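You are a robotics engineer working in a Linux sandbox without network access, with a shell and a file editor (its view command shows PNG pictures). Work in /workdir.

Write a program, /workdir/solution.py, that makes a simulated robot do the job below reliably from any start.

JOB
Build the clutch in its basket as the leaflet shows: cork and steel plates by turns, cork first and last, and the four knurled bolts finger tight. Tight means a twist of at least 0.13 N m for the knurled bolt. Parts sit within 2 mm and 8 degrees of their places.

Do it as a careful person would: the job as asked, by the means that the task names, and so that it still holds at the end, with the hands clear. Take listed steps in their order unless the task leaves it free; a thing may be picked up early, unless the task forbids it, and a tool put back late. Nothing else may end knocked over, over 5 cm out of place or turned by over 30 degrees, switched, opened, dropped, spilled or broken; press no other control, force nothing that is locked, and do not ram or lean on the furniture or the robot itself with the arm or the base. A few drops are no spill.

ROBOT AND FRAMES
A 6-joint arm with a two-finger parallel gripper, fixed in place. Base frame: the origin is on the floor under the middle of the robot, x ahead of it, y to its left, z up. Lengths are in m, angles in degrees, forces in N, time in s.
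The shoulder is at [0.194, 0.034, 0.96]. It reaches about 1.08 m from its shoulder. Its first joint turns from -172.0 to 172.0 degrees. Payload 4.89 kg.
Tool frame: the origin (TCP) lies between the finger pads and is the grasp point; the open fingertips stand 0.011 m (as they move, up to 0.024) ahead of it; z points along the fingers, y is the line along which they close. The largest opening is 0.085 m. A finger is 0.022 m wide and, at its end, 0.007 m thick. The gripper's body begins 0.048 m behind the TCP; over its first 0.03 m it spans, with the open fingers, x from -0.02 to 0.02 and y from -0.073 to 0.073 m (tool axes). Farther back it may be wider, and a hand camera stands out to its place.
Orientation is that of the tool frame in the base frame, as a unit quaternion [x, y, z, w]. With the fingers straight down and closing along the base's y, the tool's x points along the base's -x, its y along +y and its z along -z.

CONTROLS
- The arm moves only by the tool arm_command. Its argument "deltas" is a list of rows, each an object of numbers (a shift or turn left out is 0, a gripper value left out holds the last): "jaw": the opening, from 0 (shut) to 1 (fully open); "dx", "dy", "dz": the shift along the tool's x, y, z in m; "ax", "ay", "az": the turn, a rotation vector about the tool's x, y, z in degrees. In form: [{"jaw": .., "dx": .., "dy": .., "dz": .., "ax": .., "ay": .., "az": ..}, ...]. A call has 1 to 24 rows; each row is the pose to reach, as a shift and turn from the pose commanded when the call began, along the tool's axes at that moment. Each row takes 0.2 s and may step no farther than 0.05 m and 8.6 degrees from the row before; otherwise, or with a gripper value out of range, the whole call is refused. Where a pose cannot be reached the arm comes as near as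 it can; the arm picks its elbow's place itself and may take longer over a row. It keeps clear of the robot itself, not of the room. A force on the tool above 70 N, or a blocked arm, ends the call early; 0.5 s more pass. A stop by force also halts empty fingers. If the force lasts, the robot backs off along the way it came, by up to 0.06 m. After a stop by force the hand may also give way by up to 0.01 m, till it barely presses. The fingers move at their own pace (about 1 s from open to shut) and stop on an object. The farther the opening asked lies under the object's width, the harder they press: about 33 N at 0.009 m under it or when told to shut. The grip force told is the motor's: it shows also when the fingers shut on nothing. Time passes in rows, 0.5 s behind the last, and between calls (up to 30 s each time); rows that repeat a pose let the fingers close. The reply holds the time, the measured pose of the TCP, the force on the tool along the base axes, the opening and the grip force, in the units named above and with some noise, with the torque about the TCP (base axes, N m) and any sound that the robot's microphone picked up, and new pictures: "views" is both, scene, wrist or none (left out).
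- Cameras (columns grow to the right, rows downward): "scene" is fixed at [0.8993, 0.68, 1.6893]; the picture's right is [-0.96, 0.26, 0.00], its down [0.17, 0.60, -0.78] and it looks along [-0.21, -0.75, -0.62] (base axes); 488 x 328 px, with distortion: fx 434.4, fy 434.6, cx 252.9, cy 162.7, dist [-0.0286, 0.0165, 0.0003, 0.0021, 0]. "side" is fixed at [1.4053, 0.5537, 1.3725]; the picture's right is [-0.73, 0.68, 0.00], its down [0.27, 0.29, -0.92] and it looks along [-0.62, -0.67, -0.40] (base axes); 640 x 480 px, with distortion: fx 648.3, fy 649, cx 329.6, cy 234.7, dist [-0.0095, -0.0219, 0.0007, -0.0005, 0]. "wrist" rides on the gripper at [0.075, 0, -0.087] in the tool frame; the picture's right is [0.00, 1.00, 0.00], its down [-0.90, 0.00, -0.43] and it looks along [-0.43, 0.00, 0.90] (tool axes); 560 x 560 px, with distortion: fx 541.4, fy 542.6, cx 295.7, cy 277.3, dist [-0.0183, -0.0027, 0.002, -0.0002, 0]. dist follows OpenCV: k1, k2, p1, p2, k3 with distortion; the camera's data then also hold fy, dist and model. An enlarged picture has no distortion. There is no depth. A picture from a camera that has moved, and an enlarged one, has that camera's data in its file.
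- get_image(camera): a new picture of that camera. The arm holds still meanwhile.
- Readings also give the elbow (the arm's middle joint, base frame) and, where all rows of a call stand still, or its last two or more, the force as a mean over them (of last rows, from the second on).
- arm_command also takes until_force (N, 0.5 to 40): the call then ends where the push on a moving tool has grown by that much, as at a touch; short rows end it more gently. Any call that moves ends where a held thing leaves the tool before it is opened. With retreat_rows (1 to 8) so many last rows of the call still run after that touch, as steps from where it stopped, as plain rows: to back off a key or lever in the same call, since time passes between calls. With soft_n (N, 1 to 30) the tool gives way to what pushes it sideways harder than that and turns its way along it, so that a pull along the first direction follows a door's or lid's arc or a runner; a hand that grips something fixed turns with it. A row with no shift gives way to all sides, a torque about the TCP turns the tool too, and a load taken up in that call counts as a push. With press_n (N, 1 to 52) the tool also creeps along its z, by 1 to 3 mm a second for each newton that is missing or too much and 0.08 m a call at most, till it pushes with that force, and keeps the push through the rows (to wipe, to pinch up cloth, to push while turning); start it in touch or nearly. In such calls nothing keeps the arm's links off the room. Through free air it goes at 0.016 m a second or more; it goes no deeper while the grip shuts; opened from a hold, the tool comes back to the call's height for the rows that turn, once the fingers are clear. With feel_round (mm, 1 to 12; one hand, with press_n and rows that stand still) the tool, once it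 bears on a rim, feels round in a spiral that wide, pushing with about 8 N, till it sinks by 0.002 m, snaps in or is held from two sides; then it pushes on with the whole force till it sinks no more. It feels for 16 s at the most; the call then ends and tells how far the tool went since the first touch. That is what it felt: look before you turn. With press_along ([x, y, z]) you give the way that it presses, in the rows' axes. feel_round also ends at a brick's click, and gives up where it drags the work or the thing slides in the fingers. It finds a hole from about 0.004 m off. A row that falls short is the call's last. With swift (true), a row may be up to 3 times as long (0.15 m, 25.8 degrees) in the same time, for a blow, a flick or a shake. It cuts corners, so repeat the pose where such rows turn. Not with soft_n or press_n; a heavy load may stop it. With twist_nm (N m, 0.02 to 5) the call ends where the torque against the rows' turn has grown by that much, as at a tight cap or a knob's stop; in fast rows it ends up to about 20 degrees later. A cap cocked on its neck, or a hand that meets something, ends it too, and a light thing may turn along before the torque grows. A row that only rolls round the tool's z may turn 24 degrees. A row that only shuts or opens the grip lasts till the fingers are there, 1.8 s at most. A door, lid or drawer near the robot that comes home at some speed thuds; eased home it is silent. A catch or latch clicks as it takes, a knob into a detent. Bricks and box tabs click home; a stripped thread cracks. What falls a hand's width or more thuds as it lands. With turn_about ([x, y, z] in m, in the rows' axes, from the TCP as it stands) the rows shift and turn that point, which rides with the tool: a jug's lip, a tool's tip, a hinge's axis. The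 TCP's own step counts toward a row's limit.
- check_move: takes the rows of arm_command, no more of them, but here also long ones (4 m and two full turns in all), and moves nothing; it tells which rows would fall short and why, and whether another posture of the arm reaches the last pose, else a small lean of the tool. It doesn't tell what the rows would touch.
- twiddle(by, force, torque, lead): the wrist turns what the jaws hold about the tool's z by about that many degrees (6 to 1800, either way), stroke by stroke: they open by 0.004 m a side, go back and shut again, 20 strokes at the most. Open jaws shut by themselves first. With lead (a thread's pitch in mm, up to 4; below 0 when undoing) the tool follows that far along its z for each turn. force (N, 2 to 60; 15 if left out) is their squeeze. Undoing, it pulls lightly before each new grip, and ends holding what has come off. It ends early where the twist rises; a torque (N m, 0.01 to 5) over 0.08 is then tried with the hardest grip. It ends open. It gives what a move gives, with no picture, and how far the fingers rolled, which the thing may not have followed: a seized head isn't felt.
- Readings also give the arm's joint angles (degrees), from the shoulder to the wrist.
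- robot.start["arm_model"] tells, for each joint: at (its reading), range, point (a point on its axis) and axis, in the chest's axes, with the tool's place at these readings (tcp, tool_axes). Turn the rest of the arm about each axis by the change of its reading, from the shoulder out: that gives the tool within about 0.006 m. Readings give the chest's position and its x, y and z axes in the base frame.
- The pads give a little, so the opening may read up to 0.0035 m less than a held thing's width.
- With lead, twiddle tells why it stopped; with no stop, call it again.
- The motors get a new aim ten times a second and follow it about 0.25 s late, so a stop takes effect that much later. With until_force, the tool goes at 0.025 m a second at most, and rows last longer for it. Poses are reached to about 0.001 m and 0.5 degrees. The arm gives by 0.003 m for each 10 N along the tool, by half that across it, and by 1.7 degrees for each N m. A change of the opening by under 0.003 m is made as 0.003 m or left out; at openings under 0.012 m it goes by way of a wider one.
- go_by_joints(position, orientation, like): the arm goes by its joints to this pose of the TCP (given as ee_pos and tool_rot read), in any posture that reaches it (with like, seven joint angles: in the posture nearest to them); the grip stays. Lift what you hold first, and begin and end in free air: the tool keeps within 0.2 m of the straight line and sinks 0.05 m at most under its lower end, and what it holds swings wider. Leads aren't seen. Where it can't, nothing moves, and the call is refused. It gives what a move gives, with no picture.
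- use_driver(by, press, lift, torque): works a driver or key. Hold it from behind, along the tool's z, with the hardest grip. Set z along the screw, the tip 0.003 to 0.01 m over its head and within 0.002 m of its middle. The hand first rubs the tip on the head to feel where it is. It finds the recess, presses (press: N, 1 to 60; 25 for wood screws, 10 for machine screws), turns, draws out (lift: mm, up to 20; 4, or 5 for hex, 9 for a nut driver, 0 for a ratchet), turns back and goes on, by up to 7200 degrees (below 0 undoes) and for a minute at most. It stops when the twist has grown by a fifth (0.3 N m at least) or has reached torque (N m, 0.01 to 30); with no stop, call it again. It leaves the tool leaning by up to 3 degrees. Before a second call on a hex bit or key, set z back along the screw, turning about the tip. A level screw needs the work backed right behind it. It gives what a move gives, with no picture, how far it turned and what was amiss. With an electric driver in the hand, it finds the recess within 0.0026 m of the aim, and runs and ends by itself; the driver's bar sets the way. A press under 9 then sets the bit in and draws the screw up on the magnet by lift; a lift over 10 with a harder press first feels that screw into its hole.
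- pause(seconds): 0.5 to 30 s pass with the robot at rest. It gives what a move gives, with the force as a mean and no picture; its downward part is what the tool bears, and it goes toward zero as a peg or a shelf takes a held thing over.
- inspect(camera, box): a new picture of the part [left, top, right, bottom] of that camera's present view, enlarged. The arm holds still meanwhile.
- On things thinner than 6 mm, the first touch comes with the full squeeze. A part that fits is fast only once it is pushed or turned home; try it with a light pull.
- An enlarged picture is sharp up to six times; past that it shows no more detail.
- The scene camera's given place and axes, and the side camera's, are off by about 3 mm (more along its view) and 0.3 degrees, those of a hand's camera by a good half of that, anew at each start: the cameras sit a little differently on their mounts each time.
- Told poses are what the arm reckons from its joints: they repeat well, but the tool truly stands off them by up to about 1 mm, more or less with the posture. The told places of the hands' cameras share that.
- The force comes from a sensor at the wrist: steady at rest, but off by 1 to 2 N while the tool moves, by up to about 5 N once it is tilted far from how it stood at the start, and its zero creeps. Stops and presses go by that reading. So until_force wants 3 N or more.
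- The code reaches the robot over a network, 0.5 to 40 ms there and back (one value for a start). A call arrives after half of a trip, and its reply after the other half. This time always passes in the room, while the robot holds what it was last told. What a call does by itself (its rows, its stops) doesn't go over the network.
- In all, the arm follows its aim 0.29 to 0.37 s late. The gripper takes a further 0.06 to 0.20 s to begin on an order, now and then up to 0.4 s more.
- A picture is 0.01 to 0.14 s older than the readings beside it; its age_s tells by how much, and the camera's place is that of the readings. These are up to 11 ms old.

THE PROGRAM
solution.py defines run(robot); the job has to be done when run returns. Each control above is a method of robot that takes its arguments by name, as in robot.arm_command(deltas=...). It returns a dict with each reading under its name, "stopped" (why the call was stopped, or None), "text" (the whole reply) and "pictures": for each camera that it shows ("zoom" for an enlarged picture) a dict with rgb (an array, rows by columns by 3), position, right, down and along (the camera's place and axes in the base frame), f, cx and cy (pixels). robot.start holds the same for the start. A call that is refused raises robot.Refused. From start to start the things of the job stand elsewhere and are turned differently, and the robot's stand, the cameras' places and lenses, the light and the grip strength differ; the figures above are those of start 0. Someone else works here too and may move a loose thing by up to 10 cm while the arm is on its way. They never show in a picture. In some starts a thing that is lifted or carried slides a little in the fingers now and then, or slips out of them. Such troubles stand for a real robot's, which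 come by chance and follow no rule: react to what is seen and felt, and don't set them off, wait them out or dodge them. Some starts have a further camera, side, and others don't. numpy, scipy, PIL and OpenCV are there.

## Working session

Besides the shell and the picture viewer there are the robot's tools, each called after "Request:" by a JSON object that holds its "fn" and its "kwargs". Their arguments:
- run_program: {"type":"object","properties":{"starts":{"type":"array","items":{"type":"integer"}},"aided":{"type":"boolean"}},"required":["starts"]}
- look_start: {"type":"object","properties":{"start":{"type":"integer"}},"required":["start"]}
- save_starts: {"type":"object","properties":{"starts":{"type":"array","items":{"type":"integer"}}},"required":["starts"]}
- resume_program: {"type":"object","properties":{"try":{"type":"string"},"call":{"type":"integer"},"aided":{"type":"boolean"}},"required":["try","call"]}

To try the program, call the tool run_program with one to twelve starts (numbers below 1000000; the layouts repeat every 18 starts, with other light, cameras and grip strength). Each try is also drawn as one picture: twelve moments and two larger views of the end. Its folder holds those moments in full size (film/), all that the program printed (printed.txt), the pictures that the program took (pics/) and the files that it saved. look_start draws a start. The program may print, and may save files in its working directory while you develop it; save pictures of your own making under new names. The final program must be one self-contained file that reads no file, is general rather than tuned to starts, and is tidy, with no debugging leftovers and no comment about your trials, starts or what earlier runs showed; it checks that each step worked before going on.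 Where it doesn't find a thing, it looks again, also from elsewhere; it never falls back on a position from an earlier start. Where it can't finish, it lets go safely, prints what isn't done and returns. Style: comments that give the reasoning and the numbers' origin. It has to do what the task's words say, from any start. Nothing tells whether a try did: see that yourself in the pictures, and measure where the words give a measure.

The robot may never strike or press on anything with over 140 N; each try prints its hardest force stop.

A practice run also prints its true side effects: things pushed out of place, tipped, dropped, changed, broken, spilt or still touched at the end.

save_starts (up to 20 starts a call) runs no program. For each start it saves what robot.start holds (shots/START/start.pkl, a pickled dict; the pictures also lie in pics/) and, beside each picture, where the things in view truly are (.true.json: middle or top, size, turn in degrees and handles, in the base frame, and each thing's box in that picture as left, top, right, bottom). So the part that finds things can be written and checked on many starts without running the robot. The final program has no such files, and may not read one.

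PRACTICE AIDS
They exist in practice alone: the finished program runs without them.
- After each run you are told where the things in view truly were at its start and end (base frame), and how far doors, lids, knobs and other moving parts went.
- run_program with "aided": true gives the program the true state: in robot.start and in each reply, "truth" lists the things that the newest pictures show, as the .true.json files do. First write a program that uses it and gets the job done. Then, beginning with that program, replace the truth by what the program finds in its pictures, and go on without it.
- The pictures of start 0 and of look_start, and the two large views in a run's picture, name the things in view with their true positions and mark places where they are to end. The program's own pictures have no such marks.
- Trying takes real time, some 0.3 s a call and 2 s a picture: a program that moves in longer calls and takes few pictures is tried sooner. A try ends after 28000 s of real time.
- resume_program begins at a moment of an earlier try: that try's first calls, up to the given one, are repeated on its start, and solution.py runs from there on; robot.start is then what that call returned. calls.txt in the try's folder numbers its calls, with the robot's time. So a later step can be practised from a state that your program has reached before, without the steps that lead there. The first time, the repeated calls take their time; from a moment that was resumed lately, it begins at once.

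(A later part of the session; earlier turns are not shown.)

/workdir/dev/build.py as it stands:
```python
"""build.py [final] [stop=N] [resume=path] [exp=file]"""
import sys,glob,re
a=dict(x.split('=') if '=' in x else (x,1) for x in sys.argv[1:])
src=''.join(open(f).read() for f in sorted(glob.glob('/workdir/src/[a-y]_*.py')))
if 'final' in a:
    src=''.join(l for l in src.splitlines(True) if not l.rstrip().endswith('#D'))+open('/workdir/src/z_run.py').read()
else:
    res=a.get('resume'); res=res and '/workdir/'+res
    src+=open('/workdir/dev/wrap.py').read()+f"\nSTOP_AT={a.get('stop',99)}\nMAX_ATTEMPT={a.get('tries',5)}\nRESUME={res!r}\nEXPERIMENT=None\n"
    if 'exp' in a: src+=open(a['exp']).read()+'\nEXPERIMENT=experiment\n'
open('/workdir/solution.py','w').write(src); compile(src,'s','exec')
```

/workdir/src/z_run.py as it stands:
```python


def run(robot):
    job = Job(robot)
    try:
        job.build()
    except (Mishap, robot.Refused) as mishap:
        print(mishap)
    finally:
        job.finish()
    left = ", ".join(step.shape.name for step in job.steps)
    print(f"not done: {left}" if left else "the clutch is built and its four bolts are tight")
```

```bash
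cd /workdir && cat src/f_job.py
```

```text
# --------------------------------------------------------------------------------------------
# The job
# --------------------------------------------------------------------------------------------

ATTEMPTS = 8  # at each step
STROKE = 330.0  # the wrist's last joint turns 175 degrees to either side
# The twists (N m) asked for in turn, each with the turn allowed for it. The job wants 0.13;
# a weak grip slips on the head a little under 0.2, so lower ones follow the first.
TWISTS = ((0.22, 400), (0.17, 150), (0.17, 300), (0.15, 150), (0.15, 300))


class Mishap(Exception):
    """Something didn't go as planned; the step is taken up again after a new look."""


class Step:
    """A part and its seat in the frame of the thing that guides it (basket or hub).
    It begins to enter at `entry` over the seat and may be let go up to `drop` over it."""

    def __init__(self, shape, guide, seat, entry, drop):
        self.shape, self.guide, self.seat, self.entry, self.drop = shape, guide, Pose(seat), entry, drop


def leaflet_steps():
    foot = BASKET_FLOOR + WASHER.height
    steps = [Step(WASHER, BASKET, BASKET_FLOOR * Z, 57 - BASKET_FLOOR, 4),
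             Step(HUB, BASKET, foot * Z, BASKET_RIM - foot, 0)]
    height = FLANGE
    for shape in [CORK, STEEL] * 3 + [CORK]:
        # The fingers can't follow a plate into the basket; it slides the rest of the way.
        rim = BASKET_RIM - foot - height
        guide, seat = (BASKET, foot + height) if shape is CORK else (HUB, height)
        steps.append(Step(shape, guide, seat * Z, rim + 3, rim + 3.5))
        height += shape.height
    steps.append(Step(PRESSURE_PLATE, HUB, height * Z, POST_TOP - height, 0))
    steps.append(Step(BUTTON, HUB, (height + PRESSURE_PLATE.height - 10) * Z, 10, 6))
    steps += [Step(SPRING, HUB, post + (height + 4) * Z, POST_TOP - height - 4, 5) for post in POSTS]
    # The bolts go in crosswise, so that the plate is drawn down evenly.
    steps += [Step(BOLT, HUB, POSTS[i] + (POST_TOP - LEAD_IN) * Z, LEAD_IN + 2, 3) for i in (0, 2, 1, 3)]
    return steps


class Job:
    def __init__(self, robot):
        self.robot, self.arm = robot, Arm(robot)
        self.steps = leaflet_steps()  # those still to do
        self.groups = {}  # basket and hub, each as one thing with what it carries
        self.built = {BASKET: [], HUB: []}  # what they carry, in their own frames
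        self.furniture, self.loose, self.bare = [], [], []
        self.load, self.load_width = None, 0  # the part in the hand, in the tool frame

    # ---- what is where ----

    @property
    def basket(self):
        return self.groups[BASKET].pose

    @property
    def clutch(self):
        return list(self.groups.values())

    def room(self, without=None, thinned=1):
        things = self.clutch + self.furniture + [t for t in self.loose if t is not without]
        return Room(self.arm.kinematics, self.basket.p[2], things, thinned)

    def seat(self, step):
        return self.groups[step.guide].pose @ step.seat

    def others(self, part):
        return self.clutch + [thing for thing in self.loose if thing is not part]

    def resting_places(self, shape, tilt, lift):
        """Poses for laying a part down on the two best spots of bare bench: roomy, near the
        basket, and with reach to spare for a leaning hand. A tilted part has its upper end
        rather toward the robot, from where it is easy to take."""
        kinematics = self.arm.kinematics
        taken = cKDTree(np.concatenate([t.skin[:, :2] for t in self.clutch + self.furniture + self.loose]))
        spots = [(min(clear, taken.query(spot[:2])[0]) - shape.radius, spot) for spot, clear in self.bare]
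        spots = [(level_distance(spot, self.basket.p) / 15 - min(clear, 60), spot) for clear, spot in spots if clear > 6]
        chosen, places = [], []
        for _, spot in sorted(spots, key=first):
            home = bearing(kinematics.base - spot)
            if len(chosen) < 2 and all(level_distance(spot, other) > 100 for other in chosen) and all(
                    kinematics.allows(Pose(spot + 80 * heading(a), tool_axes(home))) for a in range(0, 360, 90)):
                chosen.append(spot)
                for aside in range(-90, 91, 45):
                    R = turn(heading(home + 90 + aside), tilt) @ turn(Z, aside)
                    places += spins(shape, resting(shape, R, spot + lift * Z))
        return places

    # ---- moving ----

    def go(self, target, opening=None):
        """To a pose, over whatever is in the way."""
        arm, room = self.arm, self.room(thinned=4)
        boxes = hand_boxes(arm.opening) if opening is None else \
            np.concatenate([hand_boxes(arm.opening), hand_boxes(opening)])
        if self.load:
            skin = self.load.skin
            boxes = np.concatenate([boxes, [[skin.min(0), skin.max(0)]]])
        corners = room.way(arm.aim, target, boxes)
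        if corners is None:
            home = Pose(self.basket.p + 200 * Z, tool_axes(self.basket.yaw))
            halves = room.way(arm.aim, home, boxes), room.way(home, target, boxes)
            if None in halves:
                raise Mishap("no clear way")
            corners = halves[0] + halves[1]
        if not arm.move(*corners, opening=opening):
            raise Mishap(f"a move ended early ({arm.reply['stopped']})")

    def withdraw(self):
        """Straight up, till the fingers are over the leaflet, the tallest thing on the bench."""
        arm = self.arm
        if self.groups:
            arm.move(arm.aim + Z * max(0, self.basket.p[2] + LEAFLET.height + 30 - arm.aim.p[2]))

    def overhead(self, point, height):
        """A tool pose that looks down on a point as steeply as the arm's reach allows."""
        side = bearing(self.arm.kinematics.base - point)
        for lean in range(25, -30, -10):
            tool = view_pose(point, height / np.cos(np.radians(STRAIGHT_DOWN - lean)), side, lean)
            if self.arm.kinematics.allows(tool):
                return tool
        return None

    # ---- looking ----

    def basket_guesses(self):
        """Places to look for the basket: first where the fixed cameras show most red (its base
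        plate), then all round the robot. A bench is about 750 mm high."""
        for name, picture in self.robot.start["pictures"].items():
            if name != "wrist":
                view = View(picture)
                red = cv2.GaussianBlur(np.float32(view.labels == RED), (0, 0), view.f / 40)
                yield view.on_plane(np.array(np.unravel_index(red.argmax(), red.shape)[::-1]), 750)
        base = self.arm.kinematics.base
        for aside, far in itertools.product((0, 22, -22, 44, -44, 66, -66), (550, 780)):
            yield (base + far * heading(bearing(self.arm.aim.p - base) + aside)) * [1, 1, 0] + 750 * Z

    def spot_basket(self, guess):
        """The basket's rough pose from one look at a guess, or a second at the red it shows."""
        for _ in range(2):
            tool = self.overhead(guess, 430)
            if tool is None or not self.arm.move(tool, opening=OPEN):
                return None
            guess, basket = basket_in(self.arm.look(), guess, self.arm.kinematics.base)
            if basket:
                return basket
        return None

    def find_basket(self):
        """Finds the basket, and with it the bench's height and the camera's place on the hand."""
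        arm = self.arm
        for basket in filter(None, map(self.spot_basket, self.basket_guesses())):
            views, middle = [], basket(40 * Z)
            for side, lean in (0, 25), (-100, 25), (-100, 0), (0, -15), (0, 0), (100, 0), (100, 25):
                tool = view_pose(middle, 210, basket.yaw + side, lean)
                if arm.kinematics.allows(tool) and arm.move(tool):
                    views.append(arm.look(middle, 95))
            for _ in range(2):
                for view in views:
                    view.camera = view.told
                basket, mount = calibrate(views, basket)
            note("basket", basket.p.round(1), round(basket.yaw, 1), mount.p.round(2), turn_vector(mount.R).round(2), support(views, BASKET, basket))  #D
            if support(views, BASKET, basket) > 0.4:
                arm.mount, self.groups[BASKET] = mount, Thing(BASKET, basket)
                return
        raise Mishap("the basket is nowhere to be seen")

    def survey(self, shift):
        """Looks over the whole bench from high up; the pictures overlap by about half."""
        arm, views = self.arm, []
        self.withdraw()
        for x, y in [(100, y) for y in (110, 330, 550)] + [(-100, y) for y in range(550, -551, -220)] \
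                + [(100, y) for y in (-550, -330, -110)]:
            tool = self.overhead(self.basket(shift + [x, y, 0]), 460)
            if tool is not None and arm.move(tool, opening=OPEN):
                views.append(arm.look())
        arm.cast = np.median([view.own_cast() for view in views], 0)
        for view in views:
            view.cast = arm.cast
        wanted = collections.Counter(step.shape for step in self.steps)
        self.furniture, self.loose, self.bare = find_things(
            views, self.basket, arm.kinematics.base, self.clutch, wanted)
        note("survey", len(views), "furniture", len(self.furniture), "missing", {s.name: n for s, n in (wanted - collections.Counter(t.shape for t in self.loose)).items()})  #D
        keep("survey", views, self.furniture + self.loose)  #D

    def close_views(self, point, radius):
        views = []
        for tool in plan_views(self.room(thinned=4), self.arm.aim, point, 235):
            self.go(tool, OPEN)
            views.append(self.arm.look(point, radius))
        if not views:
            raise Mishap("no place to look from")
        return views

    def study(self, part):
        """Looks at a loose part from close by and measures it and its neighbours."""
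        radius = part.shape.radius + 45
        views = self.close_views(part.centre, radius)
        for thing in sorted(self.loose, key=lambda thing: (LARGE + SMALL).index(thing.shape)):
            if thing is part or level_distance(thing.centre, part.centre) < radius + thing.shape.radius / 2:
                others = self.others(thing)
                fits = [refine(views, thing.shape, thing.pose, (4, 4, 6, 4), others)]
                if thing.shape in SMALL or likeness(views, thing.shape, fits[0], others) < 0.55:
                    spot = np.append(thing.centre[:2], self.basket.p[2])
                    pose, _ = identify(views, thing.shape, spot, others)
                    fits.append(refine(views, thing.shape, pose, (2, 2, 6, 4), others, (1.2, 0.7, 0.5)))
                like, pose = max(((likeness(views, thing.shape, pose, others), pose) for pose in fits), key=first)
                note("  study" if thing is part else "   beside", thing.shape.name, round(like, 2), pose(thing.shape.middle).round(1), (pose(thing.shape.middle) - thing.centre).round(1), "tilt", round(angle_between(pose.axis, Z), 1))  #D
                if like > LIKELY:
                    thing.pose = levelled(thing.shape, pose)
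                    if thing is part:
                        part.sure = like
                elif thing is part:
                    keep("lost", views, [part])  #D
                    self.loose.remove(part)
                    raise Mishap(f"the {part.shape.name} isn't where it was")
        keep("study", views, [part])  #D

    def measure_clutch(self, views, others=()):
        """Basket and hub as the arm finds them in its present posture. The hub has play on
        the shaft: a few tenths of a millimetre and nearly three degrees."""
        basket, hub = self.groups[BASKET], self.groups.get(HUB)
        pose = refine(views, basket.shape, basket.pose, (0.7, 0.3, 0.02, 0.2),
                      [*others, hub] if hub else others, (1.5, 0.8, 0.5))
        if hub:
            hub.pose = refine(views, hub.shape, pose @ basket.pose.inverse() @ hub.pose,
                              (0.3, 0.02, 0.02, 1.5), [*others, basket], (2, 1.2, 0.7, 0.5))
        basket.pose = pose

    def measure_load(self, view):
        """The part's pose between the fingers, where it may have slid or tipped."""
        shape, tool = self.load.shape, self.arm.pose
        pose = tool @ self.load.pose
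        play = (0.15, 0.15, 0.3, 0.3) if shape in SMALL else (1.5, 1.0, 3, 3)
        fits = [refine([view], shape, pose, play, (), (0.7, 0.4) if shape in SMALL else (2, 1.2, 0.7, 0.4))]
        unmoved = likeness([view], shape, fits[0], ())
        if unmoved < 0.5:
            tips = tool(Z * fingertip(self.arm.opening))
            guesses = [pose.turned(turn(tool.R[:, 1], a), tips) for a in range(-32, 33, 4)]
            shifts = np.array([tool.R @ [x, 0, z] for x in range(-10, 11) for z in range(-4, 9)])
            fits += [refine([view], shape, guess, (1.5, 1.5, 4, 4), (), (2, 1.2, 0.7, 0.4))
                     for guess in best_guesses([view], shape, guesses, shifts, 0.8)]
        like, pose = max(((likeness([view], shape, pose, ()), pose) for pose in fits), key=first)
        note("  unmoved", round(unmoved, 2), "best", round(like, 2)) if len(fits) > 1 else 0  #D
        if like < unmoved + 0.15:
            like, pose = unmoved, fits[0]
        change = self.load.pose.inverse() @ tool.inverse() @ pose  #D
        note("  load", round(like, 2), "moved", (tool.local(pose(shape.middle)) - self.load.centre).round(2), (tool.R.T @ pose.R @ turn_vector(change.R)).round(1))  #D
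        if like < LIKELY:
            keep("load", [view], [Thing(shape, pose)])  #D
            raise Mishap(f"the {shape.name} doesn't show in the hand")
        self.load.pose = tool.inverse() @ pose

    def in_seat(self, step):
        """Looks whether the step's part sits in its seat; gives its pose there, or None."""
        shape = step.shape
        views = self.close_views(self.seat(step)(shape.middle), 72)
        self.measure_clutch(views, [Thing(shape, self.seat(step))])
        seat = self.seat(step)
        if shape is BOLT:
            seat, = best_guesses(views, BOLT, [seat], np.outer(np.arange(-THREAD, 0.1, 0.5), Z), 0.6, self.clutch, 1)
        pose = refine(views, shape, seat, (1, 2, 2, 2), self.clutch)
        like, off = likeness(views, shape, pose, self.clutch), seat.inverse() @ pose
        # The plates' rims lie over each other, so only the colour tells which kind is on top.
        if shape in (CORK, STEEL) and (colour_share(views, shape, pose, self.clutch, [BROWN]) > 0.25) != (shape is CORK):
            like = 0
        note("  seat", round(like, 2), (self.seat(step).inverse() @ pose).p.round(2), turn_vector(off.R).round(1))  #D
        keep("seat", views, [Thing(shape, pose)])  #D
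        if like < 0.45 or abs(off.p).max() > 2 or angle_between(pose.axis, Z) > (6 if shape in SMALL else 2):
            return None
        return upright(pose.p, pose.yaw)

    # ---- handling ----

    def take(self, part, grasp, spread):
        """Grips a part and lifts it off."""
        arm, shape = self.arm, part.shape
        tool = part.pose @ grasp.tool
        # The fingers come down as steeply as they can while passing the part on both sides.
        closing = tool.R[:, 1]
        up = unit(Z - closing * closing[2])
        rise = part.skin[:, 2].max() - lowest(tool, finger_boxes(grasp.width)) + 4
        self.go(tool + up * (rise + 10), grasp.width + 2 * spread)

        # A last look shows whether the part is still there, and takes out the arm's own error.
        view = arm.look(part.centre, shape.radius + 15)
        others = self.others(part)
        pose = levelled(shape, refine([view], shape, part.pose, (2, 0.2, 0.3, 2), others, (2.5, 1.5, 0.8, 0.5)))
        like = likeness([view], shape, pose, others)
        note("  hover", round(like, 2), (pose(shape.middle) - part.centre).round(2), "lean", round(angle_between(tool.axis, -Z)), "spread", spread)  #D
        keep("hover", [view], [Thing(shape, pose)])  #D
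        if like < max(LIKELY, part.sure / 2):
            raise Mishap(f"the {shape.name} has been moved")
        part.pose = pose
        arm.correct(pose @ grasp.tool + up * rise, Z * fingertip(grasp.width), 1.5)
        short = arm.feel(-up * rise)
        if arm.reply["stopped"]:
            if short > 1.5:
                note("  blocked", short)  #D
                arm.shift(up * rise)
                raise Mishap(f"the fingers met something over the {shape.name}")
            arm.send([arm.aim + 2.5 * up, arm.aim + 0.4 * up, arm.aim + 0.4 * up])
        arm.grip(0)
        note("  gripped", round(arm.opening, 1), "of", grasp.width, "short", round(short, 2), arm.reply["contact_force"], arm.reply["grasp_force"])  #D
        if not -4.5 < arm.opening - grasp.width < 2.5:
            arm.grip(max(arm.opening, grasp.width) + 2 * spread)
            arm.shift(up * (rise + 10))
            raise Mishap(f"the fingers missed the {shape.name}")
        self.loose.remove(part)
        held = arm.pose.inverse() @ pose
        if shape in SMALL and grasp.width == BARRELS[shape][2]:
            # The pads have drawn its cylinder into their middle plane.
            middle = held(Z * np.mean(BARRELS[shape][:2]))
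            held = held.turned(swing(held.axis, held.axis * [1, 0, 1]), middle) + -Y * middle[1]
        if shape is SPRING and held.axis[2] > 0:
            held = flipped(shape, held)  # of its two like ends, the one toward the hand is the top
        self.load, self.load_width = Thing(shape, held), grasp.width
        arm.shift(Z * (20 if shape in SMALL else 12))
        self.check_grip()

    def holding(self):
        """Whether there is a part in the hand; without it the fingers close much farther."""
        if self.load and self.arm.opening < self.load_width - 6:
            self.load = None
        return self.load is not None

    def check_grip(self):
        if not self.holding():
            raise Mishap("a part slipped out of the fingers")

    def let_go(self, rise):
        arm = self.arm
        arm.grip(arm.opening + 2 * RELEASE + 1.5)  # the pads spring back by 1.5 mm
        self.load = None
        arm.shift(Z * rise)

    def set_down(self):
        """Lays the part in the hand on the bare bench, as gently as its hold allows."""
        arm, load = self.arm, self.load
        for tilt, lift in ((90, 1), (90, 4), (55, 1), (30, 1)) if load.shape in SMALL else ((0, 1), (0, 4), (0, 12)):
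            _, place = plan_release(self.room(), arm.aim, load.pose.inverse(), arm.opening,
                                    self.resting_places(load.shape, tilt, lift))
            if place:
                break
        else:
            raise Mishap(f"no place to lay the {load.shape.name} down")
        self.go(place @ load.pose.inverse() + 15 * Z)
        self.check_grip()
        short = arm.feel(-(15 + lift + 1) * Z, 3)
        note("  set down", load.shape.name, tilt, lift, place.p.round(), "short", round(short, 1))  #D
        self.loose.append(Thing(load.shape, arm.pose @ load.pose))
        self.let_go(25)

    def move_aside(self, part):
        """Lays a part elsewhere: off another one, or so that it can be taken properly."""
        places = self.resting_places(part.shape, *((90, 1) if part.shape in SMALL else (0, 4)))
        plan = plan_grasp(self.room(part), part, places)
        if plan is None:
            raise Mishap(f"no way to take the {part.shape.name}")
        self.take(part, *plan)
        self.set_down()

    def topmost(self, part):
        """The part itself if nothing lies on it, else the top one of the heap."""
        for _ in self.loose:
            part = next((thing for thing in self.loose if lies_on(thing, part)), part)
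        return part

    def fetch(self, step, attempt):
        """Takes a part for the step, in a hold by which it can be put in."""
        for _ in range(4):
            parts = sorted((thing for thing in self.loose if thing.shape is step.shape),
                           key=lambda thing: (self.topmost(thing) is not thing, -thing.sure))
            if not parts:
                raise Mishap(f"no {step.shape.name} found")
            part = parts[attempt // 2 % len(parts)]  # one that gives trouble twice is left for later
            self.study(part)
            top = self.topmost(part)
            if top is part:
                plan = plan_grasp(self.room(part), part, spins(step.shape, self.seat(step) + step.drop * Z))
                if plan:
                    return self.take(part, *plan)
            else:
                self.study(top)
            self.move_aside(top)
        raise Mishap(f"the {step.shape.name} can't be taken properly")

    def insert(self, step):
        """Brings the part in the hand to its seat and lets go."""
        arm, load, shape = self.arm, self.load, step.shape
        _, place = plan_release(self.room(), arm.aim, load.pose.inverse(), arm.opening,
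                                spins(shape, self.seat(step) + step.drop * Z))
        if place is None:
            raise Mishap(f"the {shape.name} can't be put in as it is held")
        spin = upright(0 * Z, place.yaw - self.seat(step).yaw)

        def tool_at(height):
            return (self.seat(step) + height * Z) @ spin @ load.pose.inverse()

        def aim_by_picture():
            """Measures part and seat in one picture; tells whether they are in line."""
            self.check_grip()
            view = arm.look((arm.pose @ load.pose)(Z * (4 if shape in SMALL else 0)), shape.radius + 24)
            self.measure_load(view)
            held = Thing(shape, arm.pose @ load.pose)
            self.measure_clutch([view], [held])
            keep("aim", [view], [held, *self.clutch])  #D
            off = (self.seat(step) @ spin).inverse() @ held.pose
            note("  aim", off.p.round(2), turn_vector(off.R).round(1))  #D
            return level_distance(off.p, 0 * Z) < 1.2 and np.linalg.norm(turn_vector(off.R)) < 1.6

        clear = max(step.entry, max(thing.skin[:, 2].max() for thing in self.clutch) - self.seat(step).p[2]) + 14
        self.go(tool_at(clear))
        aim_by_picture()
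        # The pads fix a part's place across the fingers; where it may be wrong is along them.
        for aside in (0, 0, 1.5, -1.5, 3, -3):
            for height in step.entry + np.array([6, 9, 6, 9]):
                arm.correct(tool_at(height), load.pose.p, 1.2)
                if aim_by_picture():
                    break
            room, boxes = self.room(), hand_boxes(arm.opening)
            end = next((h for h in np.arange(-2, step.drop, 0.5) if room.gap(tool_at(h), boxes, 1) > 0.45), step.drop)
            arm.correct(tool_at(step.entry + 2) + aside * unit(np.cross(arm.pose.R[:, 1], Z)), load.pose.p, 3)
            if end < step.entry + 1.5:
                end += arm.feel(Z * (end - step.entry - 2))
            note("  end", round(end, 1), "drop", step.drop, bool(arm.reply["stopped"]), arm.reply["contact_force"])  #D
            self.check_grip()
            if end < step.drop + 1.5:
                return self.let_go(clear - end)
            arm.shift(Z * (step.entry + 4 - end))
        arm.shift(Z * (clear - step.entry - 4))
        raise Mishap(f"the {shape.name} doesn't go in")

    def screw(self, step, bolt):
        """Runs a bolt that stands in its post down and tightens it; gives its new pose."""
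        arm, width = self.arm, BARRELS[BOLT][2]
        # The tips stay 4.5 mm over the head's foot, where they clear the neighbouring heads.
        tools = [Pose(bolt(Z * (SHANK + 4.5 + fingertip(width))), tool_axes(a)) for a in range(0, 360, 2)]
        tool = min(tools, key=lambda tool: abs(arm.kinematics.joints(tool)[5] + STROKE / 2))
        self.go(tool + 20 * Z, width + 6)
        seen = refine([arm.look(bolt(BOLT.middle), 35)], BOLT, bolt, (1, 0.2, 0.1, 0.1), self.clutch)
        arm.correct(tool + (seen.p - bolt.p) + 10 * Z, Z * fingertip(width), 0.7)
        if arm.feel(-10 * Z) > 1.5:
            raise Mishap("the fingers met something over the bolt")
        # Long strokes with a light grip till half a turn is left; the twiddle does the rest.
        turns = min(THREAD, THREAD + bolt.p[2] - self.seat(step).p[2]) / PITCH
        for _ in range(round(turns * 360 / STROKE - 0.5)):
            if not (arm.roll(STROKE, width - 4, PITCH * STROKE / 360) and arm.roll(-STROKE, width + 6)):
                arm.grip(width + 6)
                raise Mishap(f"a turn of the bolt ended early ({arm.reply['stopped']})")
        for twist, angle in TWISTS:
            arm.adopt(self.robot.twiddle(by=angle, force=60, torque=twist, lead=PITCH))
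            note("  twiddle", twist, arm.reply["fingers rolled"], arm.reply["strokes"], arm.reply["stopped"])  #D
            tight = "torque asked for" in (arm.reply["stopped"] or "")
            if tight:
                break
        arm.shift(25 * Z)
        bolt = self.in_seat(step)
        if not tight or bolt is None or bolt.p[2] > self.seat(step).p[2] - THREAD + 1.5:
            raise Mishap("the bolt isn't down and tight")
        print(f"bolt tight: the twist reached {twist} N m")
        return bolt

    # ---- the steps ----

    def take_stock(self, step, attempt):
        """After a mishap: frees the hand and looks at everything anew, from other places than
        before. Gives the part's pose if it turns out to be in its seat."""
        if self.holding():
            self.set_down()
        self.withdraw()
        pose = self.in_seat(step)
        if pose is None:
            self.survey(50 * heading(137 * attempt))
        return pose

    def attempt(self, step, number):
        pose = self.take_stock(step, number) if number else None
        if pose is None:
            self.fetch(step, number)
            self.insert(step)
            pose = self.in_seat(step)
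        if pose is None:
            raise Mishap(f"the {step.shape.name} isn't in its seat")
        if step.shape is BOLT:
            pose = self.screw(step, pose)
        if step.shape is HUB:
            self.groups[HUB] = Thing(HUB, pose)
        else:
            group, built = self.groups[step.guide], self.built[step.guide]
            built.append(Thing(step.shape, group.pose.inverse() @ pose))
            group.shape = step.guide.carrying(built, (PRESSURE_PLATE, BOLT))

    def do(self, step):
        for number in range(ATTEMPTS):
            try:
                return self.attempt(step, number)
            except (Mishap, self.robot.Refused) as mishap:
                note("MISHAP", mishap, "k", _N["keep"])  #D
                print(f"{step.shape.name}: {mishap}")
                checkpoint(self, number + 1)  #D
        raise Mishap(f"gave up on a {step.shape.name}")

    def build(self):
        self.find_basket()
        self.survey(0 * Z)
        while self.steps:
            self.do(self.steps[0])
            self.steps.pop(0)

    def finish(self):
        """Leaves the hand empty and well over the bench."""
        if self.holding():
            try:
                self.set_down()
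            except Mishap:
                self.arm.feel(Z * (self.basket.p[2] - self.arm.aim.p[2]), 3)
                self.let_go(25)
        self.withdraw()
```

```bash
cd /workdir && cat src/a_geometry.py src/b_arm.py
```

```text
"""Builds the clutch in its basket, in the leaflet's order: thrust washer, hub, cork and steel
plates by turns (cork first and last), pressure plate, thrust button, four springs, four bolts.

Every part is found by fitting a model of its edges to pictures of the hand camera, is measured
once more between the fingers just before it goes in, and is looked at after it was let go.

Lengths are in mm and angles in degrees; only the calls to the robot are in metres.
"""
import collections
import copy
import functools
import itertools
import operator

import cv2
import numpy as np
from scipy import ndimage
from scipy.spatial import cKDTree
from scipy.spatial.transform import Rotation

cv2.setNumThreads(1)

# --------------------------------------------------------------------------------------------
# Poses
# --------------------------------------------------------------------------------------------

X, Y, Z = np.eye(3)
first = operator.itemgetter(0)


def unit(v):
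    return v / np.maximum(np.linalg.norm(v, axis=-1, keepdims=True), 1e-9)


def turn(axis, angle=1.0):
    """The rotation by so many degrees about an axis (or by a rotation vector alone)."""
    return cv2.Rodrigues(np.radians(np.asarray(axis, float) * angle))[0]


def turn_vector(R):
    return Rotation.from_matrix(R).as_rotvec(degrees=True)


def heading(angle):
    return np.array([np.cos(np.radians(angle)), np.sin(np.radians(angle)), 0.0])


def bearing(v):
    return np.degrees(np.arctan2(v[1], v[0]))


def angle_between(a, b):
    return np.degrees(np.arccos(np.clip(unit(a) @ unit(b), -1, 1)))


def swing(a, b):
    """The shortest rotation that takes direction a to direction b."""
    axis = np.cross(a, b)
    return turn(unit(axis) if np.linalg.norm(axis) > 1e-9 else X, angle_between(a, b))


def wrap(angle, period=360.0):
    return (angle + period / 2) % period - period / 2


def level_distance(a, b):
    return float(np.hypot(a[0] - b[0], a[1] - b[1]))


class Pose:
    """A place p with axes R; calling it takes points from its own frame to the outer one."""

    def __init__(self, p=(0, 0, 0), R=np.eye(3)):
        self.p, self.R = np.array(p, float), R

    def __call__(self, points):
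        return np.asarray(points, float) @ self.R.T + self.p

    def __matmul__(self, other):
        return Pose(self(other.p), self.R @ other.R)

    def __add__(self, shift):
        return Pose(self.p + shift, self.R)

    def inverse(self):
        return Pose(-self.p @ self.R, self.R.T)

    def local(self, points):
        return (points - self.p) @ self.R

    def turned(self, R, about):
        return Pose(about + R @ (self.p - about), R @ self.R)

    @property
    def axis(self):
        return self.R[:, 2]

    @property
    def yaw(self):
        return bearing(self.R[:, 0])


def upright(p, yaw=0.0):
    return Pose(p, turn(Z, yaw))


# --------------------------------------------------------------------------------------------
# Shapes
# --------------------------------------------------------------------------------------------
# A body is a grid of points (corners of a cross-section by stations along a sweep) that closes
# on itself in both directions.

def revolved(section, at=(0, 0), stations=72):
    """The body that a cross-section of (radius, height) corners sweeps round an upright axis."""
    r, z = np.array(section, float).T[:, :, None]
    a = np.linspace(0, 2 * np.pi, stations, endpoint=False)
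    return np.stack([at[0] + r * np.cos(a), at[1] + r * np.sin(a), z + 0 * a], -1)


def tube(inner, outer, foot, top, at=(0, 0), stations=72):
    return revolved([(inner, foot), (outer, foot), (outer, top), (inner, top)], at, stations)


def capped(grid):
    """Closes an open sweep by drawing each end together in its middle."""
    ends = [np.broadcast_to(grid[:, [i]].mean(0), grid[:, :1].shape) for i in (0, -1)]
    return np.concatenate([ends[0], grid, ends[1]], 1)


def block(x0, x1, y0, y1, foot, top):
    corners = [(x0, foot), (x1, foot), (x1, top), (x0, top)]
    return capped(np.array([[(x, y, z) for y in (y0, y1)] for x, z in corners], float))


def between_slots(section):
    """An eighth of a wall with slots every 45 degrees; corners are (radius, height, half slot)."""
    r, z, half = np.array(section, float).T[:, :, None]
    edge = np.arcsin(half / r)
    a = edge + np.linspace(0, 1, 9) * (np.pi / 4 - 2 * edge)
    return capped(np.stack([r * np.cos(a), r * np.sin(a), z + 0 * a], -1))


def all_round(body, count):
    return [body @ turn(Z, 360 * i / count).T for i in range(count)]


def patch_points(grid, spacing):
    """Points all over the faces of a body."""
    corners = [grid, np.roll(grid, -1, 0), np.roll(grid, -1, 1), np.roll(grid, (-1, -1), (0, 1))]
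    points = []
    for a, b, c, d in zip(*corners):
        u = np.linspace(0, 1, int(np.linalg.norm(b - a, axis=1).max() / spacing) + 2)
        v = np.linspace(0, 1, int(np.linalg.norm([c - a, d - b], axis=2).max() / spacing) + 2)
        u, v = u[:, None, None, None], v[:, None, None]
        points.append(((1 - v) * (a + u * (b - a)) + v * (c + u * (d - c))).reshape(-1, 3))
    return np.concatenate(points)


def edge_samples(grid, spacing):
    """Rows of (point, direction, normal of one face, normal of the other) along a body's edges."""
    across, along = np.roll(grid, -1, 0), np.roll(grid, -1, 1)
    area = np.cross(np.roll(across, -1, 1) - grid, along - across)
    normal = unit(area) * np.sign((area * grid).sum())
    rows = []
    for end, axis in ((along, 0), (across, 1)):
        a, b, n, m = (v.reshape(-1, 3) for v in (grid, end, normal, np.roll(normal, 1, axis)))
        length = np.linalg.norm(b - a, axis=1)
        real = (length > 0.1) & (abs(n).sum(1) > 0.5) & (abs(m).sum(1) > 0.5)
        for i in np.flatnonzero(real & ((n * m).sum(1) < 0.99999)):
            count = max(1, round(length[i] / spacing))
            for t in (np.arange(count) + 0.5) / count:
                rows.append([a[i] + t * (b[i] - a[i]), (b[i] - a[i]) / length[i], n[i], m[i]])
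    return np.array(rows)


class Shape:
    """A rigid thing's edges (to find it in pictures) and volume (what it hides and blocks).

    `period` is the turn about its axis after which it looks the same, 0 for a round thing.
    `plain` bodies add volume but no edges; `holes` are bores right through. Edges below
    `shown_from` don't count: the narrow sides of plates and boards lie in shadow or mirror it.
    """

    def __init__(self, name, colours, bodies, period=0, plain=(), holes=(), shown_from=0):
        self.name, self.colours, self.period = name, colours, period
        corners = np.concatenate([b.reshape(-1, 3) for b in [*bodies, *plain]])
        self.radius = np.hypot(corners[:, 0], corners[:, 1]).max()
        self.height = corners[:, 2].max()
        self.middle = Z * self.height / 2

        # None of the shapes has a gap along its axis, so two height maps hold the volume.
        self.cell = max(self.radius / 130, 0.2)
        self.size = 2 * int(self.radius / self.cell) + 5
        self.foot = np.full(self.size ** 2, np.inf)
        self.top = -self.foot
        for body in [*bodies, *plain]:
            points = patch_points(body, 0.65 * self.cell)
            np.minimum.at(self.foot, self.cell_of(points), points[:, 2])
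            np.maximum.at(self.top, self.cell_of(points), points[:, 2])
        for hole in holes:
            self.top[self.cell_of(patch_points(hole, 0.65 * self.cell))] = -np.inf

        spacing = float(np.clip(self.radius / 25, 0.8, 3.0))
        edges = np.concatenate([edge_samples(body, spacing) for body in bodies])
        point, _, n, m = edges.transpose(1, 0, 2)
        # Where bodies join, an edge of one lies in the face of the other and doesn't show.
        out = min(2 * self.cell, 1.5)
        buried = self.holds(point + out * (n - 0.4 * m)) | self.holds(point + out * (m - 0.4 * n))
        edges = edges[~buried & (point[:, 2] > shown_from - 0.1)]
        # A bore's wall faces inward.
        inward = np.array([[1, 1, 1], [1, 1, 1], [-1, -1, 1], [-1, -1, 1]])
        self.edges = np.concatenate([edges, *[edge_samples(h, spacing) * inward for h in holes]])

        self.mesh = float(np.clip(self.radius / 25, 1.5, max(2.5, self.height / 25)))
        skin = np.concatenate([patch_points(b, 0.8 * self.mesh) for b in [*bodies, *plain]])
        self.skin = skin[np.unique(np.round(skin / self.mesh), axis=0, return_index=True)[1]]
        for hole in holes:
            self.skin = self.skin[np.isfinite(self.top[self.cell_of(self.skin)])]
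        # In random order, so that the first few are a fair sample.
        self.edges, self.skin = map(np.random.default_rng(0).permutation, (self.edges, self.skin))

    def cell_of(self, points):
        ij = np.rint(points[..., :2] / self.cell).astype(int) + self.size // 2
        ij = np.clip(ij, 0, self.size - 1)
        return ij[..., 0] * self.size + ij[..., 1]

    def holds(self, points):
        cell, z = self.cell_of(points), points[..., 2]
        return (z > self.foot[cell]) & (z < self.top[cell])

    def blocks(self, rays):
        """Which rays (rows of points) pass through it, also between two of their points."""
        middle, half = (rays[:, 1:] + rays[:, :-1]) / 2, abs(np.diff(rays[..., 2])) / 2
        cell, z = self.cell_of(middle), middle[..., 2]
        return ((z + half > self.foot[cell]) & (z - half < self.top[cell])).any(1)

    def carrying(self, things, shown):
        """This shape with upright things on it, as one. Only those of the `shown` shapes add
        their edges; the others sit too loosely to be measured by."""
        whole = copy.copy(self)
        across = self.cell * (np.arange(self.size) - self.size // 2)
        cells = np.array(list(itertools.product(across, across, [0])))
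        for thing in things:
            shape, pose = thing.shape, thing.pose
            cell = shape.cell_of(pose.local(cells))
            whole.foot = np.minimum(whole.foot, shape.foot[cell] + pose.p[2])
            whole.top = np.maximum(whole.top, shape.top[cell] + pose.p[2])
            whole.skin = np.concatenate([whole.skin, thing.skin])
            if shape in shown:
                edges = shape.edges @ pose.R.T + np.outer([1, 0, 0, 0], pose.p)
                whole.edges = np.concatenate([whole.edges, edges])
        point, _, n, m = whole.edges.transpose(1, 0, 2)
        whole.edges = whole.edges[~whole.holds(point + 2 * self.cell * unit(n + m))]
        whole.edges, whole.skin = map(np.random.default_rng(0).permutation, (whole.edges, whole.skin))
        return whole


class Thing:
    def __init__(self, shape, pose, sure=1.0):
        self.shape, self.pose, self.sure = shape, pose, sure

    @property
    def centre(self):
        return self.pose(self.shape.middle)

    @property
    def skin(self):
        return self.pose(self.shape.skin)


UNSEEN, GREEN, WOOD, BROWN, BRASS, YELLOW, GREY, DARK, BLACK, RED, MIXED = range(11)

# All dimensions were measured in close pictures taken from several sides. A shape's origin is
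# the middle of its foot, as it stands in the finished clutch.
POSTS = [26.0 * heading(45 + 90 * i) for i in range(4)]
POST_TOP, FLANGE = 48.0, 4.0
BASE_SIDE = 139.4
BASKET_FLOOR, BASKET_RIM = 33.6, 67.5
BOARD_TOP, RAIL_TOP = 8.0, 18.0

BASKET = Shape(
    "basket", [GREY, DARK, RED, BLACK],
    [block(-69.7, 69.7, -69.7, 69.7, 0, 7.3), tube(0, 58.55, 22, BASKET_FLOOR),
     block(-6.9, 6.9, -6.9, 6.9, BASKET_FLOOR, 53),
     revolved([(0, 53), (6.6, 53), (4.5, 56.9), (0, 56.9)], stations=36),
     *all_round(between_slots([(54.5, BASKET_FLOOR, 6.63), (58.55, BASKET_FLOOR, 6.63),
                               (58.55, 63, 6.63), (58.55, BASKET_RIM, 9.4),
                               (56.4, BASKET_RIM, 9.4), (54.5, 63, 6.63)]), 8)],
    period=90, plain=[tube(0, 67, 7.3, 22)])
WASHER = Shape("thrust washer", [BRASS, YELLOW], [tube(9.95, 17.8, 0, 2)], shown_from=2)
HUB = Shape(
    "hub", [GREY, DARK],
    [tube(33.1, 52.4, 0, FLANGE), tube(33.1, 36.7, FLANGE, 24),
     *all_round(between_slots([(36.7, FLANGE, 4.25), (40.5, FLANGE, 4.25), (40.5, 20.5, 4.25),
                               (39, 24, 6.2), (36.7, 24, 6.2)]), 8),
     *all_round(block(7.25, 9, -7.25, 7.25, 0, 15.5), 4),
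     *[tube(3.1, 4.9, FLANGE, POST_TOP, at, 24) for at in POSTS]],
    period=90, plain=[tube(10.3, 33.1, 0, FLANGE), tube(9, 14.2, FLANGE, 15.6)])
CORK = Shape("cork plate", [BROWN, GREY, DARK],
             [tube(41.9, 53, 0, 3), *all_round(block(52.5, 58.9, -5.9, 5.9, 0, 3), 8)],
             period=45, shown_from=3)
STEEL = Shape("steel plate", [GREY, DARK],
              [tube(41.4, 52.4, 0, 2), *all_round(block(38.3, 42, -3.5, 3.5, 0, 2), 8)],
              period=45, shown_from=2)
PRESSURE_PLATE = Shape("pressure plate", [BRASS, YELLOW],
                       [tube(0, 52.45, 0, 4), tube(5, 11.35, 4, 15.5, stations=48)], 90,
                       holes=[tube(0, 5.7, 0, 4, at, 32) for at in POSTS])
BUTTON = Shape("thrust button", [GREY, DARK],
               [tube(0, 4.35, 0, 10, stations=36),
                revolved([(0, 10), (8.25, 10), (8.25, 19.1), (5, 20.1), (0, 20.6)], stations=48)])
# A coil of round wire shows the outline of a tube with rounded ends.
SPRING = Shape("spring", [YELLOW, BRASS], [revolved(
    [1.17 * heading(a)[:2] + (6.88, z) for z, start in ((21.9, 0), (1.9, 180))
     for a in start + np.linspace(0, 180, 7)], stations=48)])
# An M6 bolt drops 8 mm into its post; six turns then bring its head down on the spring.
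SHANK, LEAD_IN, THREAD, PITCH = 16.0, 8.0, 6.0, 1.0
BOLT = Shape("bolt", [BLACK, DARK],
             [revolved([(0, 0), (1.8, 0), (2.95, 1.2), (2.95, SHANK), (0, SHANK)], stations=24),
              revolved([(0, SHANK), (8.3, SHANK), (9, 17.2), (9, 25.8), (8.3, 27), (0, 27)], stations=48)])


def board(length, width, fittings, period=180):
    plank = block(-length / 2, length / 2, -width / 2, width / 2, 0, BOARD_TOP)
    return Shape("board", [WOOD], [plank, *fittings], period, shown_from=BOARD_TOP)


RACK = board(280, 240, [block(-138, 138, y - 3, y + 3, BOARD_TOP, RAIL_TOP) for y in (-98, -46, 46, 98)])
WASHER_BOARD = board(229, 44, [block(-90.5, -78.5, -20, 20, BOARD_TOP, RAIL_TOP),
                               tube(4.9, 11, BOARD_TOP, 28, (84.5, 0), 24)], period=360)
PEG_BOARD = board(200, 44, [tube(0, 3.8, BOARD_TOP, 18, (x, 0), 24) for x in (-75, -25, 25, 75)])
BOLT_BOARD = board(200, 44, [tube(3.2, 9.1, BOARD_TOP, 27, (x, 0), 24) for x in (-75, -25, 25, 75)])
# An A3 sheet that leans back by 27 degrees; its origin is the middle of its lower edge.
LEAFLET = Shape("leaflet", [GREY], [capped(np.array(
    [[(x, y, z) for y in (-212, 212)] for x, z in ((-160, 0), (0, 0), (-130, 270), (-140, 270))], float))])


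# --------------------------------------------------------------------------------------------
# The arm
# --------------------------------------------------------------------------------------------

OPEN = 85.0
REACH = 1080.0
# The hand camera in the tool frame (axes: right, down, along), as the task gives it.
CAMERA_AXIS = unit(np.array([-0.4302, 0.0, 0.9027]))
CAMERA = Pose([74.8, 0, -86.7], np.array([Y, np.cross(CAMERA_AXIS, Y), CAMERA_AXIS]).T)
STRAIGHT_DOWN = 25.5  # the tool's lean at which the camera looks straight down


def fingertip(opening):
    """How far the tips stand ahead of the TCP: the fingers swing on links 57 mm long, which
    gives the task's 11 mm when open and 24 mm when nearly shut."""
    return np.sqrt(57.06 ** 2 - (opening / 2 - 5) ** 2) - 32


def tool_axes(side, lean=0.0):
    """Fingers down with the camera toward the bearing `side`; a lean raises the camera."""
    x = heading(side)
    return np.array([x, np.cross(-Z, x), -Z]).T @ turn(Y, lean)


class Kinematics:
    """Joint angles in closed form, for the posture that the arm starts in (elbow up)."""

    def __init__(self, start):
        model = start["arm_model"]
        chest = np.array(start["chest position"])
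        point, axis = 1000 * (np.array(model["point"]) + chest), np.array(model["axis"])
        tcp = 1000 * (np.array(model["tcp"]) + chest)
        self.base = point[0]
        self.upper_arm = np.linalg.norm(np.cross(point[3] - point[1], axis[1]))
        self.forearm = np.linalg.norm(np.cross(point[4] - point[3], axis[1]))
        self.offset = (point[5] - point[0]) @ axis[1]
        self.wrist = abs((tcp - point[5]) @ axis[5])
        self.hand = (tcp - point[5]) @ axis[6]
        self.low, self.high = np.delete(np.array(model["range"]), 2, 0).T  # one is a dummy

    def joints(self, tool):
        """The six angles for a tool pose, or None where it is out of reach."""
        x, z = tool.R[:, 0], tool.axis
        w = tool.p - self.hand * z - self.base
        reach = np.hypot(w[0], w[1])
        if reach < 2 * self.offset:
            return None
        pan = bearing(w) - np.degrees(np.arcsin(self.offset / reach))
        out, side = heading(pan), heading(pan + 90)
        link = unit(np.cross(z, side))
        far, high = (w - self.wrist * link) @ np.array([out, Z]).T
        bend = (far ** 2 + high ** 2 - self.upper_arm ** 2 - self.forearm ** 2) \
            / (2 * self.upper_arm * self.forearm)
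        if abs(bend) > 1:
            return None
        elbow = np.degrees(np.arccos(bend))
        lift = bearing([high, far]) - bearing(self.upper_arm * X + self.forearm * heading(elbow))
        pitch = bearing([link @ out, -link[2]])
        roll = bearing([-x @ link, -x @ np.cross(z, link)])
        return np.array([pan, lift, elbow, lift + elbow - pitch, angle_between(z, side), roll])

    def axes(self, joints):
        pan, lift, elbow, wrist, yaw, roll = joints
        side = heading(pan + 90)
        link = turn(side, lift + elbow - wrist) @ heading(pan)
        z = turn(link, -yaw) @ side
        x = turn(z, roll) @ -link
        return np.array([x, np.cross(z, x), z]).T

    def allows(self, tool):
        """Whether a pose is reached with room to spare: clear of the joints' ends, and of the
        stretched elbow and folded wrist, where small moves need large turns. The robot's mast
        ends the first joint's swing; those angles are check_move's, less 2 degrees."""
        q = self.joints(tool)
        return (q is not None and (q > self.low + 4).all() and (q < self.high - 4).all()
                and q[2] > 14 and 18 < q[4] < 162
                and np.interp(q[1], (20, 40, 50), (-105, -112, -125)) < q[0] < np.interp(q[1], (-10, 0), (80, 110)))

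    def housings(self, tool):
        """The middles of the wrist's three motor housings."""
        side = heading(self.joints(tool)[0] + 90)
        last = tool.p - self.hand * tool.axis
        middle = last - self.wrist * unit(np.cross(tool.axis, side))
        return np.array([last, middle, middle - self.offset * side])

    def path(self, start, end, step=45.0):
        """Rows from one pose to another. The TCP goes straight; the tool turns as it would
        with evenly turning joints, so that it never meets the end of the last joint."""
        q0, q1 = self.joints(start), self.joints(end)
        if q0 is None or q1 is None or np.linalg.norm(turn_vector(start.R.T @ end.R)) < 8 \
                and abs(q1[5] - q0[5]) < 180:
            whole = turn_vector(start.R.T @ end.R)
            sweep, axes = np.linalg.norm(whole), lambda t: start.R @ turn(whole, t)
        else:
            def axes(t):
                return self.axes(q0 + t * (q1 - q0))
            sweep = 10 * max(np.linalg.norm(turn_vector(axes(t).T @ axes(t + 0.1)))
                             for t in np.arange(10) / 10)
        count = max(1, int(np.ceil(max(np.linalg.norm(end.p - start.p) / step, sweep / 8))))
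        return [Pose(start.p + t * (end.p - start.p), axes(t))
                for t in np.arange(1, count + 1) / count]


class Arm:
    """Moves the tool and takes pictures.

    Rows count from the commanded pose, which the readings don't give, so it is carried along
    in `aim`. `pose` is where the tool is known to be: it differs from the aim by up to a
    millimetre and half a degree, an error that stays as it is during short shifts.
    """

    def __init__(self, robot):
        self.robot = robot
        self.kinematics = Kinematics(robot.start)
        self.mount = Pose()  # the camera's true place relative to its told one
        self.cast = None  # the colour cast of the light, once it is known
        self.lens = {key: robot.start["pictures"]["wrist"][key] for key in ("f", "cx", "cy", "rgb")}
        self.adopt(robot.start)

    def adopt(self, reply):
        """Takes the pose from the readings, after a call that chose its own way."""
        self.reply = reply
        self.aim = self.pose = self.read_pose()

    def read_pose(self):
        return Pose(1000 * np.array(self.reply["ee_pos"]),
                    Rotation.from_quat(self.reply["tool_rot"]).as_matrix())

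    @property
    def opening(self):
        return 1000 * self.reply["gripper_width"]

    def send(self, poses, opening=None, **options):
        """One call with these poses as rows; tells whether it ran to its end."""
        rows = []
        for pose in poses:
            step = self.aim.inverse() @ pose
            row = dict(zip(("dx", "dy", "dz", "ax", "ay", "az"),
                           map(float, [*step.p / 1000, *turn_vector(step.R)])))
            if opening is not None:
                row["jaw"] = float(np.clip(opening / OPEN, 0, 1))
            rows.append(row)
        self.reply = self.robot.arm_command(deltas=rows, **options)
        before, end, there = self.aim, poses[-1], self.read_pose()
        if "until_force" in options:
            if self.reply["stopped"]:
                # The aim is left on the rows' line, as far along as the tool got.
                way = unit(end.p - before.p)
                end = before + way * ((there.p - self.pose.p) @ way)
        elif self.reply["stopped"] or np.linalg.norm(there.p - end.p) > 4 + np.linalg.norm(end.p - before.p) / 100:
            note("  SHORT", there.p - end.p, self.kinematics.joints(end), self.reply["stopped"])  #D
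            self.adopt(self.reply)
            return False
        self.aim, self.pose = end, self.pose @ before.inverse() @ end
        return not self.reply["stopped"]

    def follow(self, poses, opening=None, **options):
        """Runs through any number of rows; 20 rows of 8 degrees stay under half a turn."""
        return all(self.send(poses[i:i + 20], opening, **options) for i in range(0, len(poses), 20))

    def move(self, *corners, opening=None):
        """Through poses in free air. The arm lags, so it is given a row's time at each corner
        and two at the end."""
        rows = [self.aim]
        for corner in corners:
            rows += self.kinematics.path(rows[-1], corner) + [corner]
        done = self.follow(rows[1:] + rows[-1:], opening)
        self.pose = self.aim
        return done

    def shift(self, by, R=np.eye(3), step=12.0):
        """A short move, which keeps the known difference between aim and pose."""
        target = self.aim.turned(R, self.aim.p) + by
        return self.follow(self.kinematics.path(self.aim, target, step) + [target] * 2)

    def correct(self, target, point, slack):
        """A short move that brings the tool itself, rather than the aim, to a pose. Even a
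        small turn leaves the arm up to a millimetre off, so an error of under `slack` degrees
        is left as it is, and only `point` (in the tool frame) is brought to its place."""
        R = target.R @ self.pose.R.T
        if np.linalg.norm(turn_vector(R)) < slack:
            return self.shift(target(point) - self.pose(point))
        return self.shift(target.p - self.pose.p, R)

    def feel(self, by, force=4.0):
        """Shifts slowly until something pushes back; gives the length that is left."""
        target = self.pose.p + by
        rows = self.kinematics.path(self.aim, self.aim + by, 1.5)
        self.follow(rows + rows[-1:], until_force=force)
        return float((target - self.pose.p) @ unit(by))

    def grip(self, opening):
        self.send([self.aim] * 3, opening)

    def roll(self, angle, opening, sink=0.0):
        """Sets the fingers, then rolls about the tool's z while sinking along it. Such rows may
        turn 24 degrees each. Tells whether the call ran to its end."""
        count = int(np.ceil(abs(angle) / 24))
        rows = [{"jaw": opening / OPEN, "az": angle * i / count, "dz": sink * i / count / 1000}
                for i in range(count + 1)]
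        self.adopt(self.robot.arm_command(deltas=rows))
        return not self.reply["stopped"]

    def look(self, at=None, radius=None):
        """A picture of the hand camera, enlarged on a ball round `at` if that is given."""
        if at is None:
            picture = self.robot.get_image(camera="wrist")["pictures"]["wrist"]
        else:
            x, y, depth = (self.pose @ CAMERA @ self.mount).local(at)
            lens, size = self.lens, self.lens["rgb"].shape[0]
            half = np.clip(lens["f"] * radius / depth, size / 12, size / 2)  # six times at most
            u, v = np.clip([lens["cx"] + lens["f"] * x / depth, lens["cy"] + lens["f"] * y / depth],
                           half, size - half)
            box = [int(c) for c in (u - half, v - half, u + half, v + half)]
            picture = self.robot.inspect(camera="wrist", box=box)["pictures"]["zoom"]
        view = View(picture, self.mount, self.opening, self.cast)
        # The camera's told place is the finest reading of the tool's pose. The aim is drawn
        # toward it only slowly, which evens out the error of each single move.
        self.pose = view.tool
        error = turn_vector(self.pose.R @ self.aim.R.T)
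        self.aim = Pose(self.aim.p + 0.5 * (self.pose.p - self.aim.p), turn(error, 0.1) @ self.aim.R)
        return view


def view_pose(target, distance, side, lean):
    """The tool pose from which the camera has a point in the middle of its picture."""
    R = tool_axes(side, lean)
    return Pose(target - R @ CAMERA(Z * distance), R)


def finger_boxes(opening, spread=0.0):
    """The two fingers as boxes (low corner, high corner) in the tool frame: pad, the link
    behind it, and the knuckle. They take in the room for opening by `spread` to each side."""
    y, tip = opening / 2, fingertip(opening)
    one = np.array([[(-11, y, tip - 37.5), (11, y + 7, tip)],
                    [(-7.5, y + 7, tip - 37.5), (7.5, y + 13, tip - 3)],
                    [(-14, y + 1, tip - 70), (14, y + 27, tip - 33)]])
    one[:, 1, 1] += spread
    return np.concatenate([one, np.sort(one * [1, -1, 1], axis=1)])
```

```bash
cd /workdir && python3 dev/build.py && wc -l solution.py
```

```text
1927 solution.py
```

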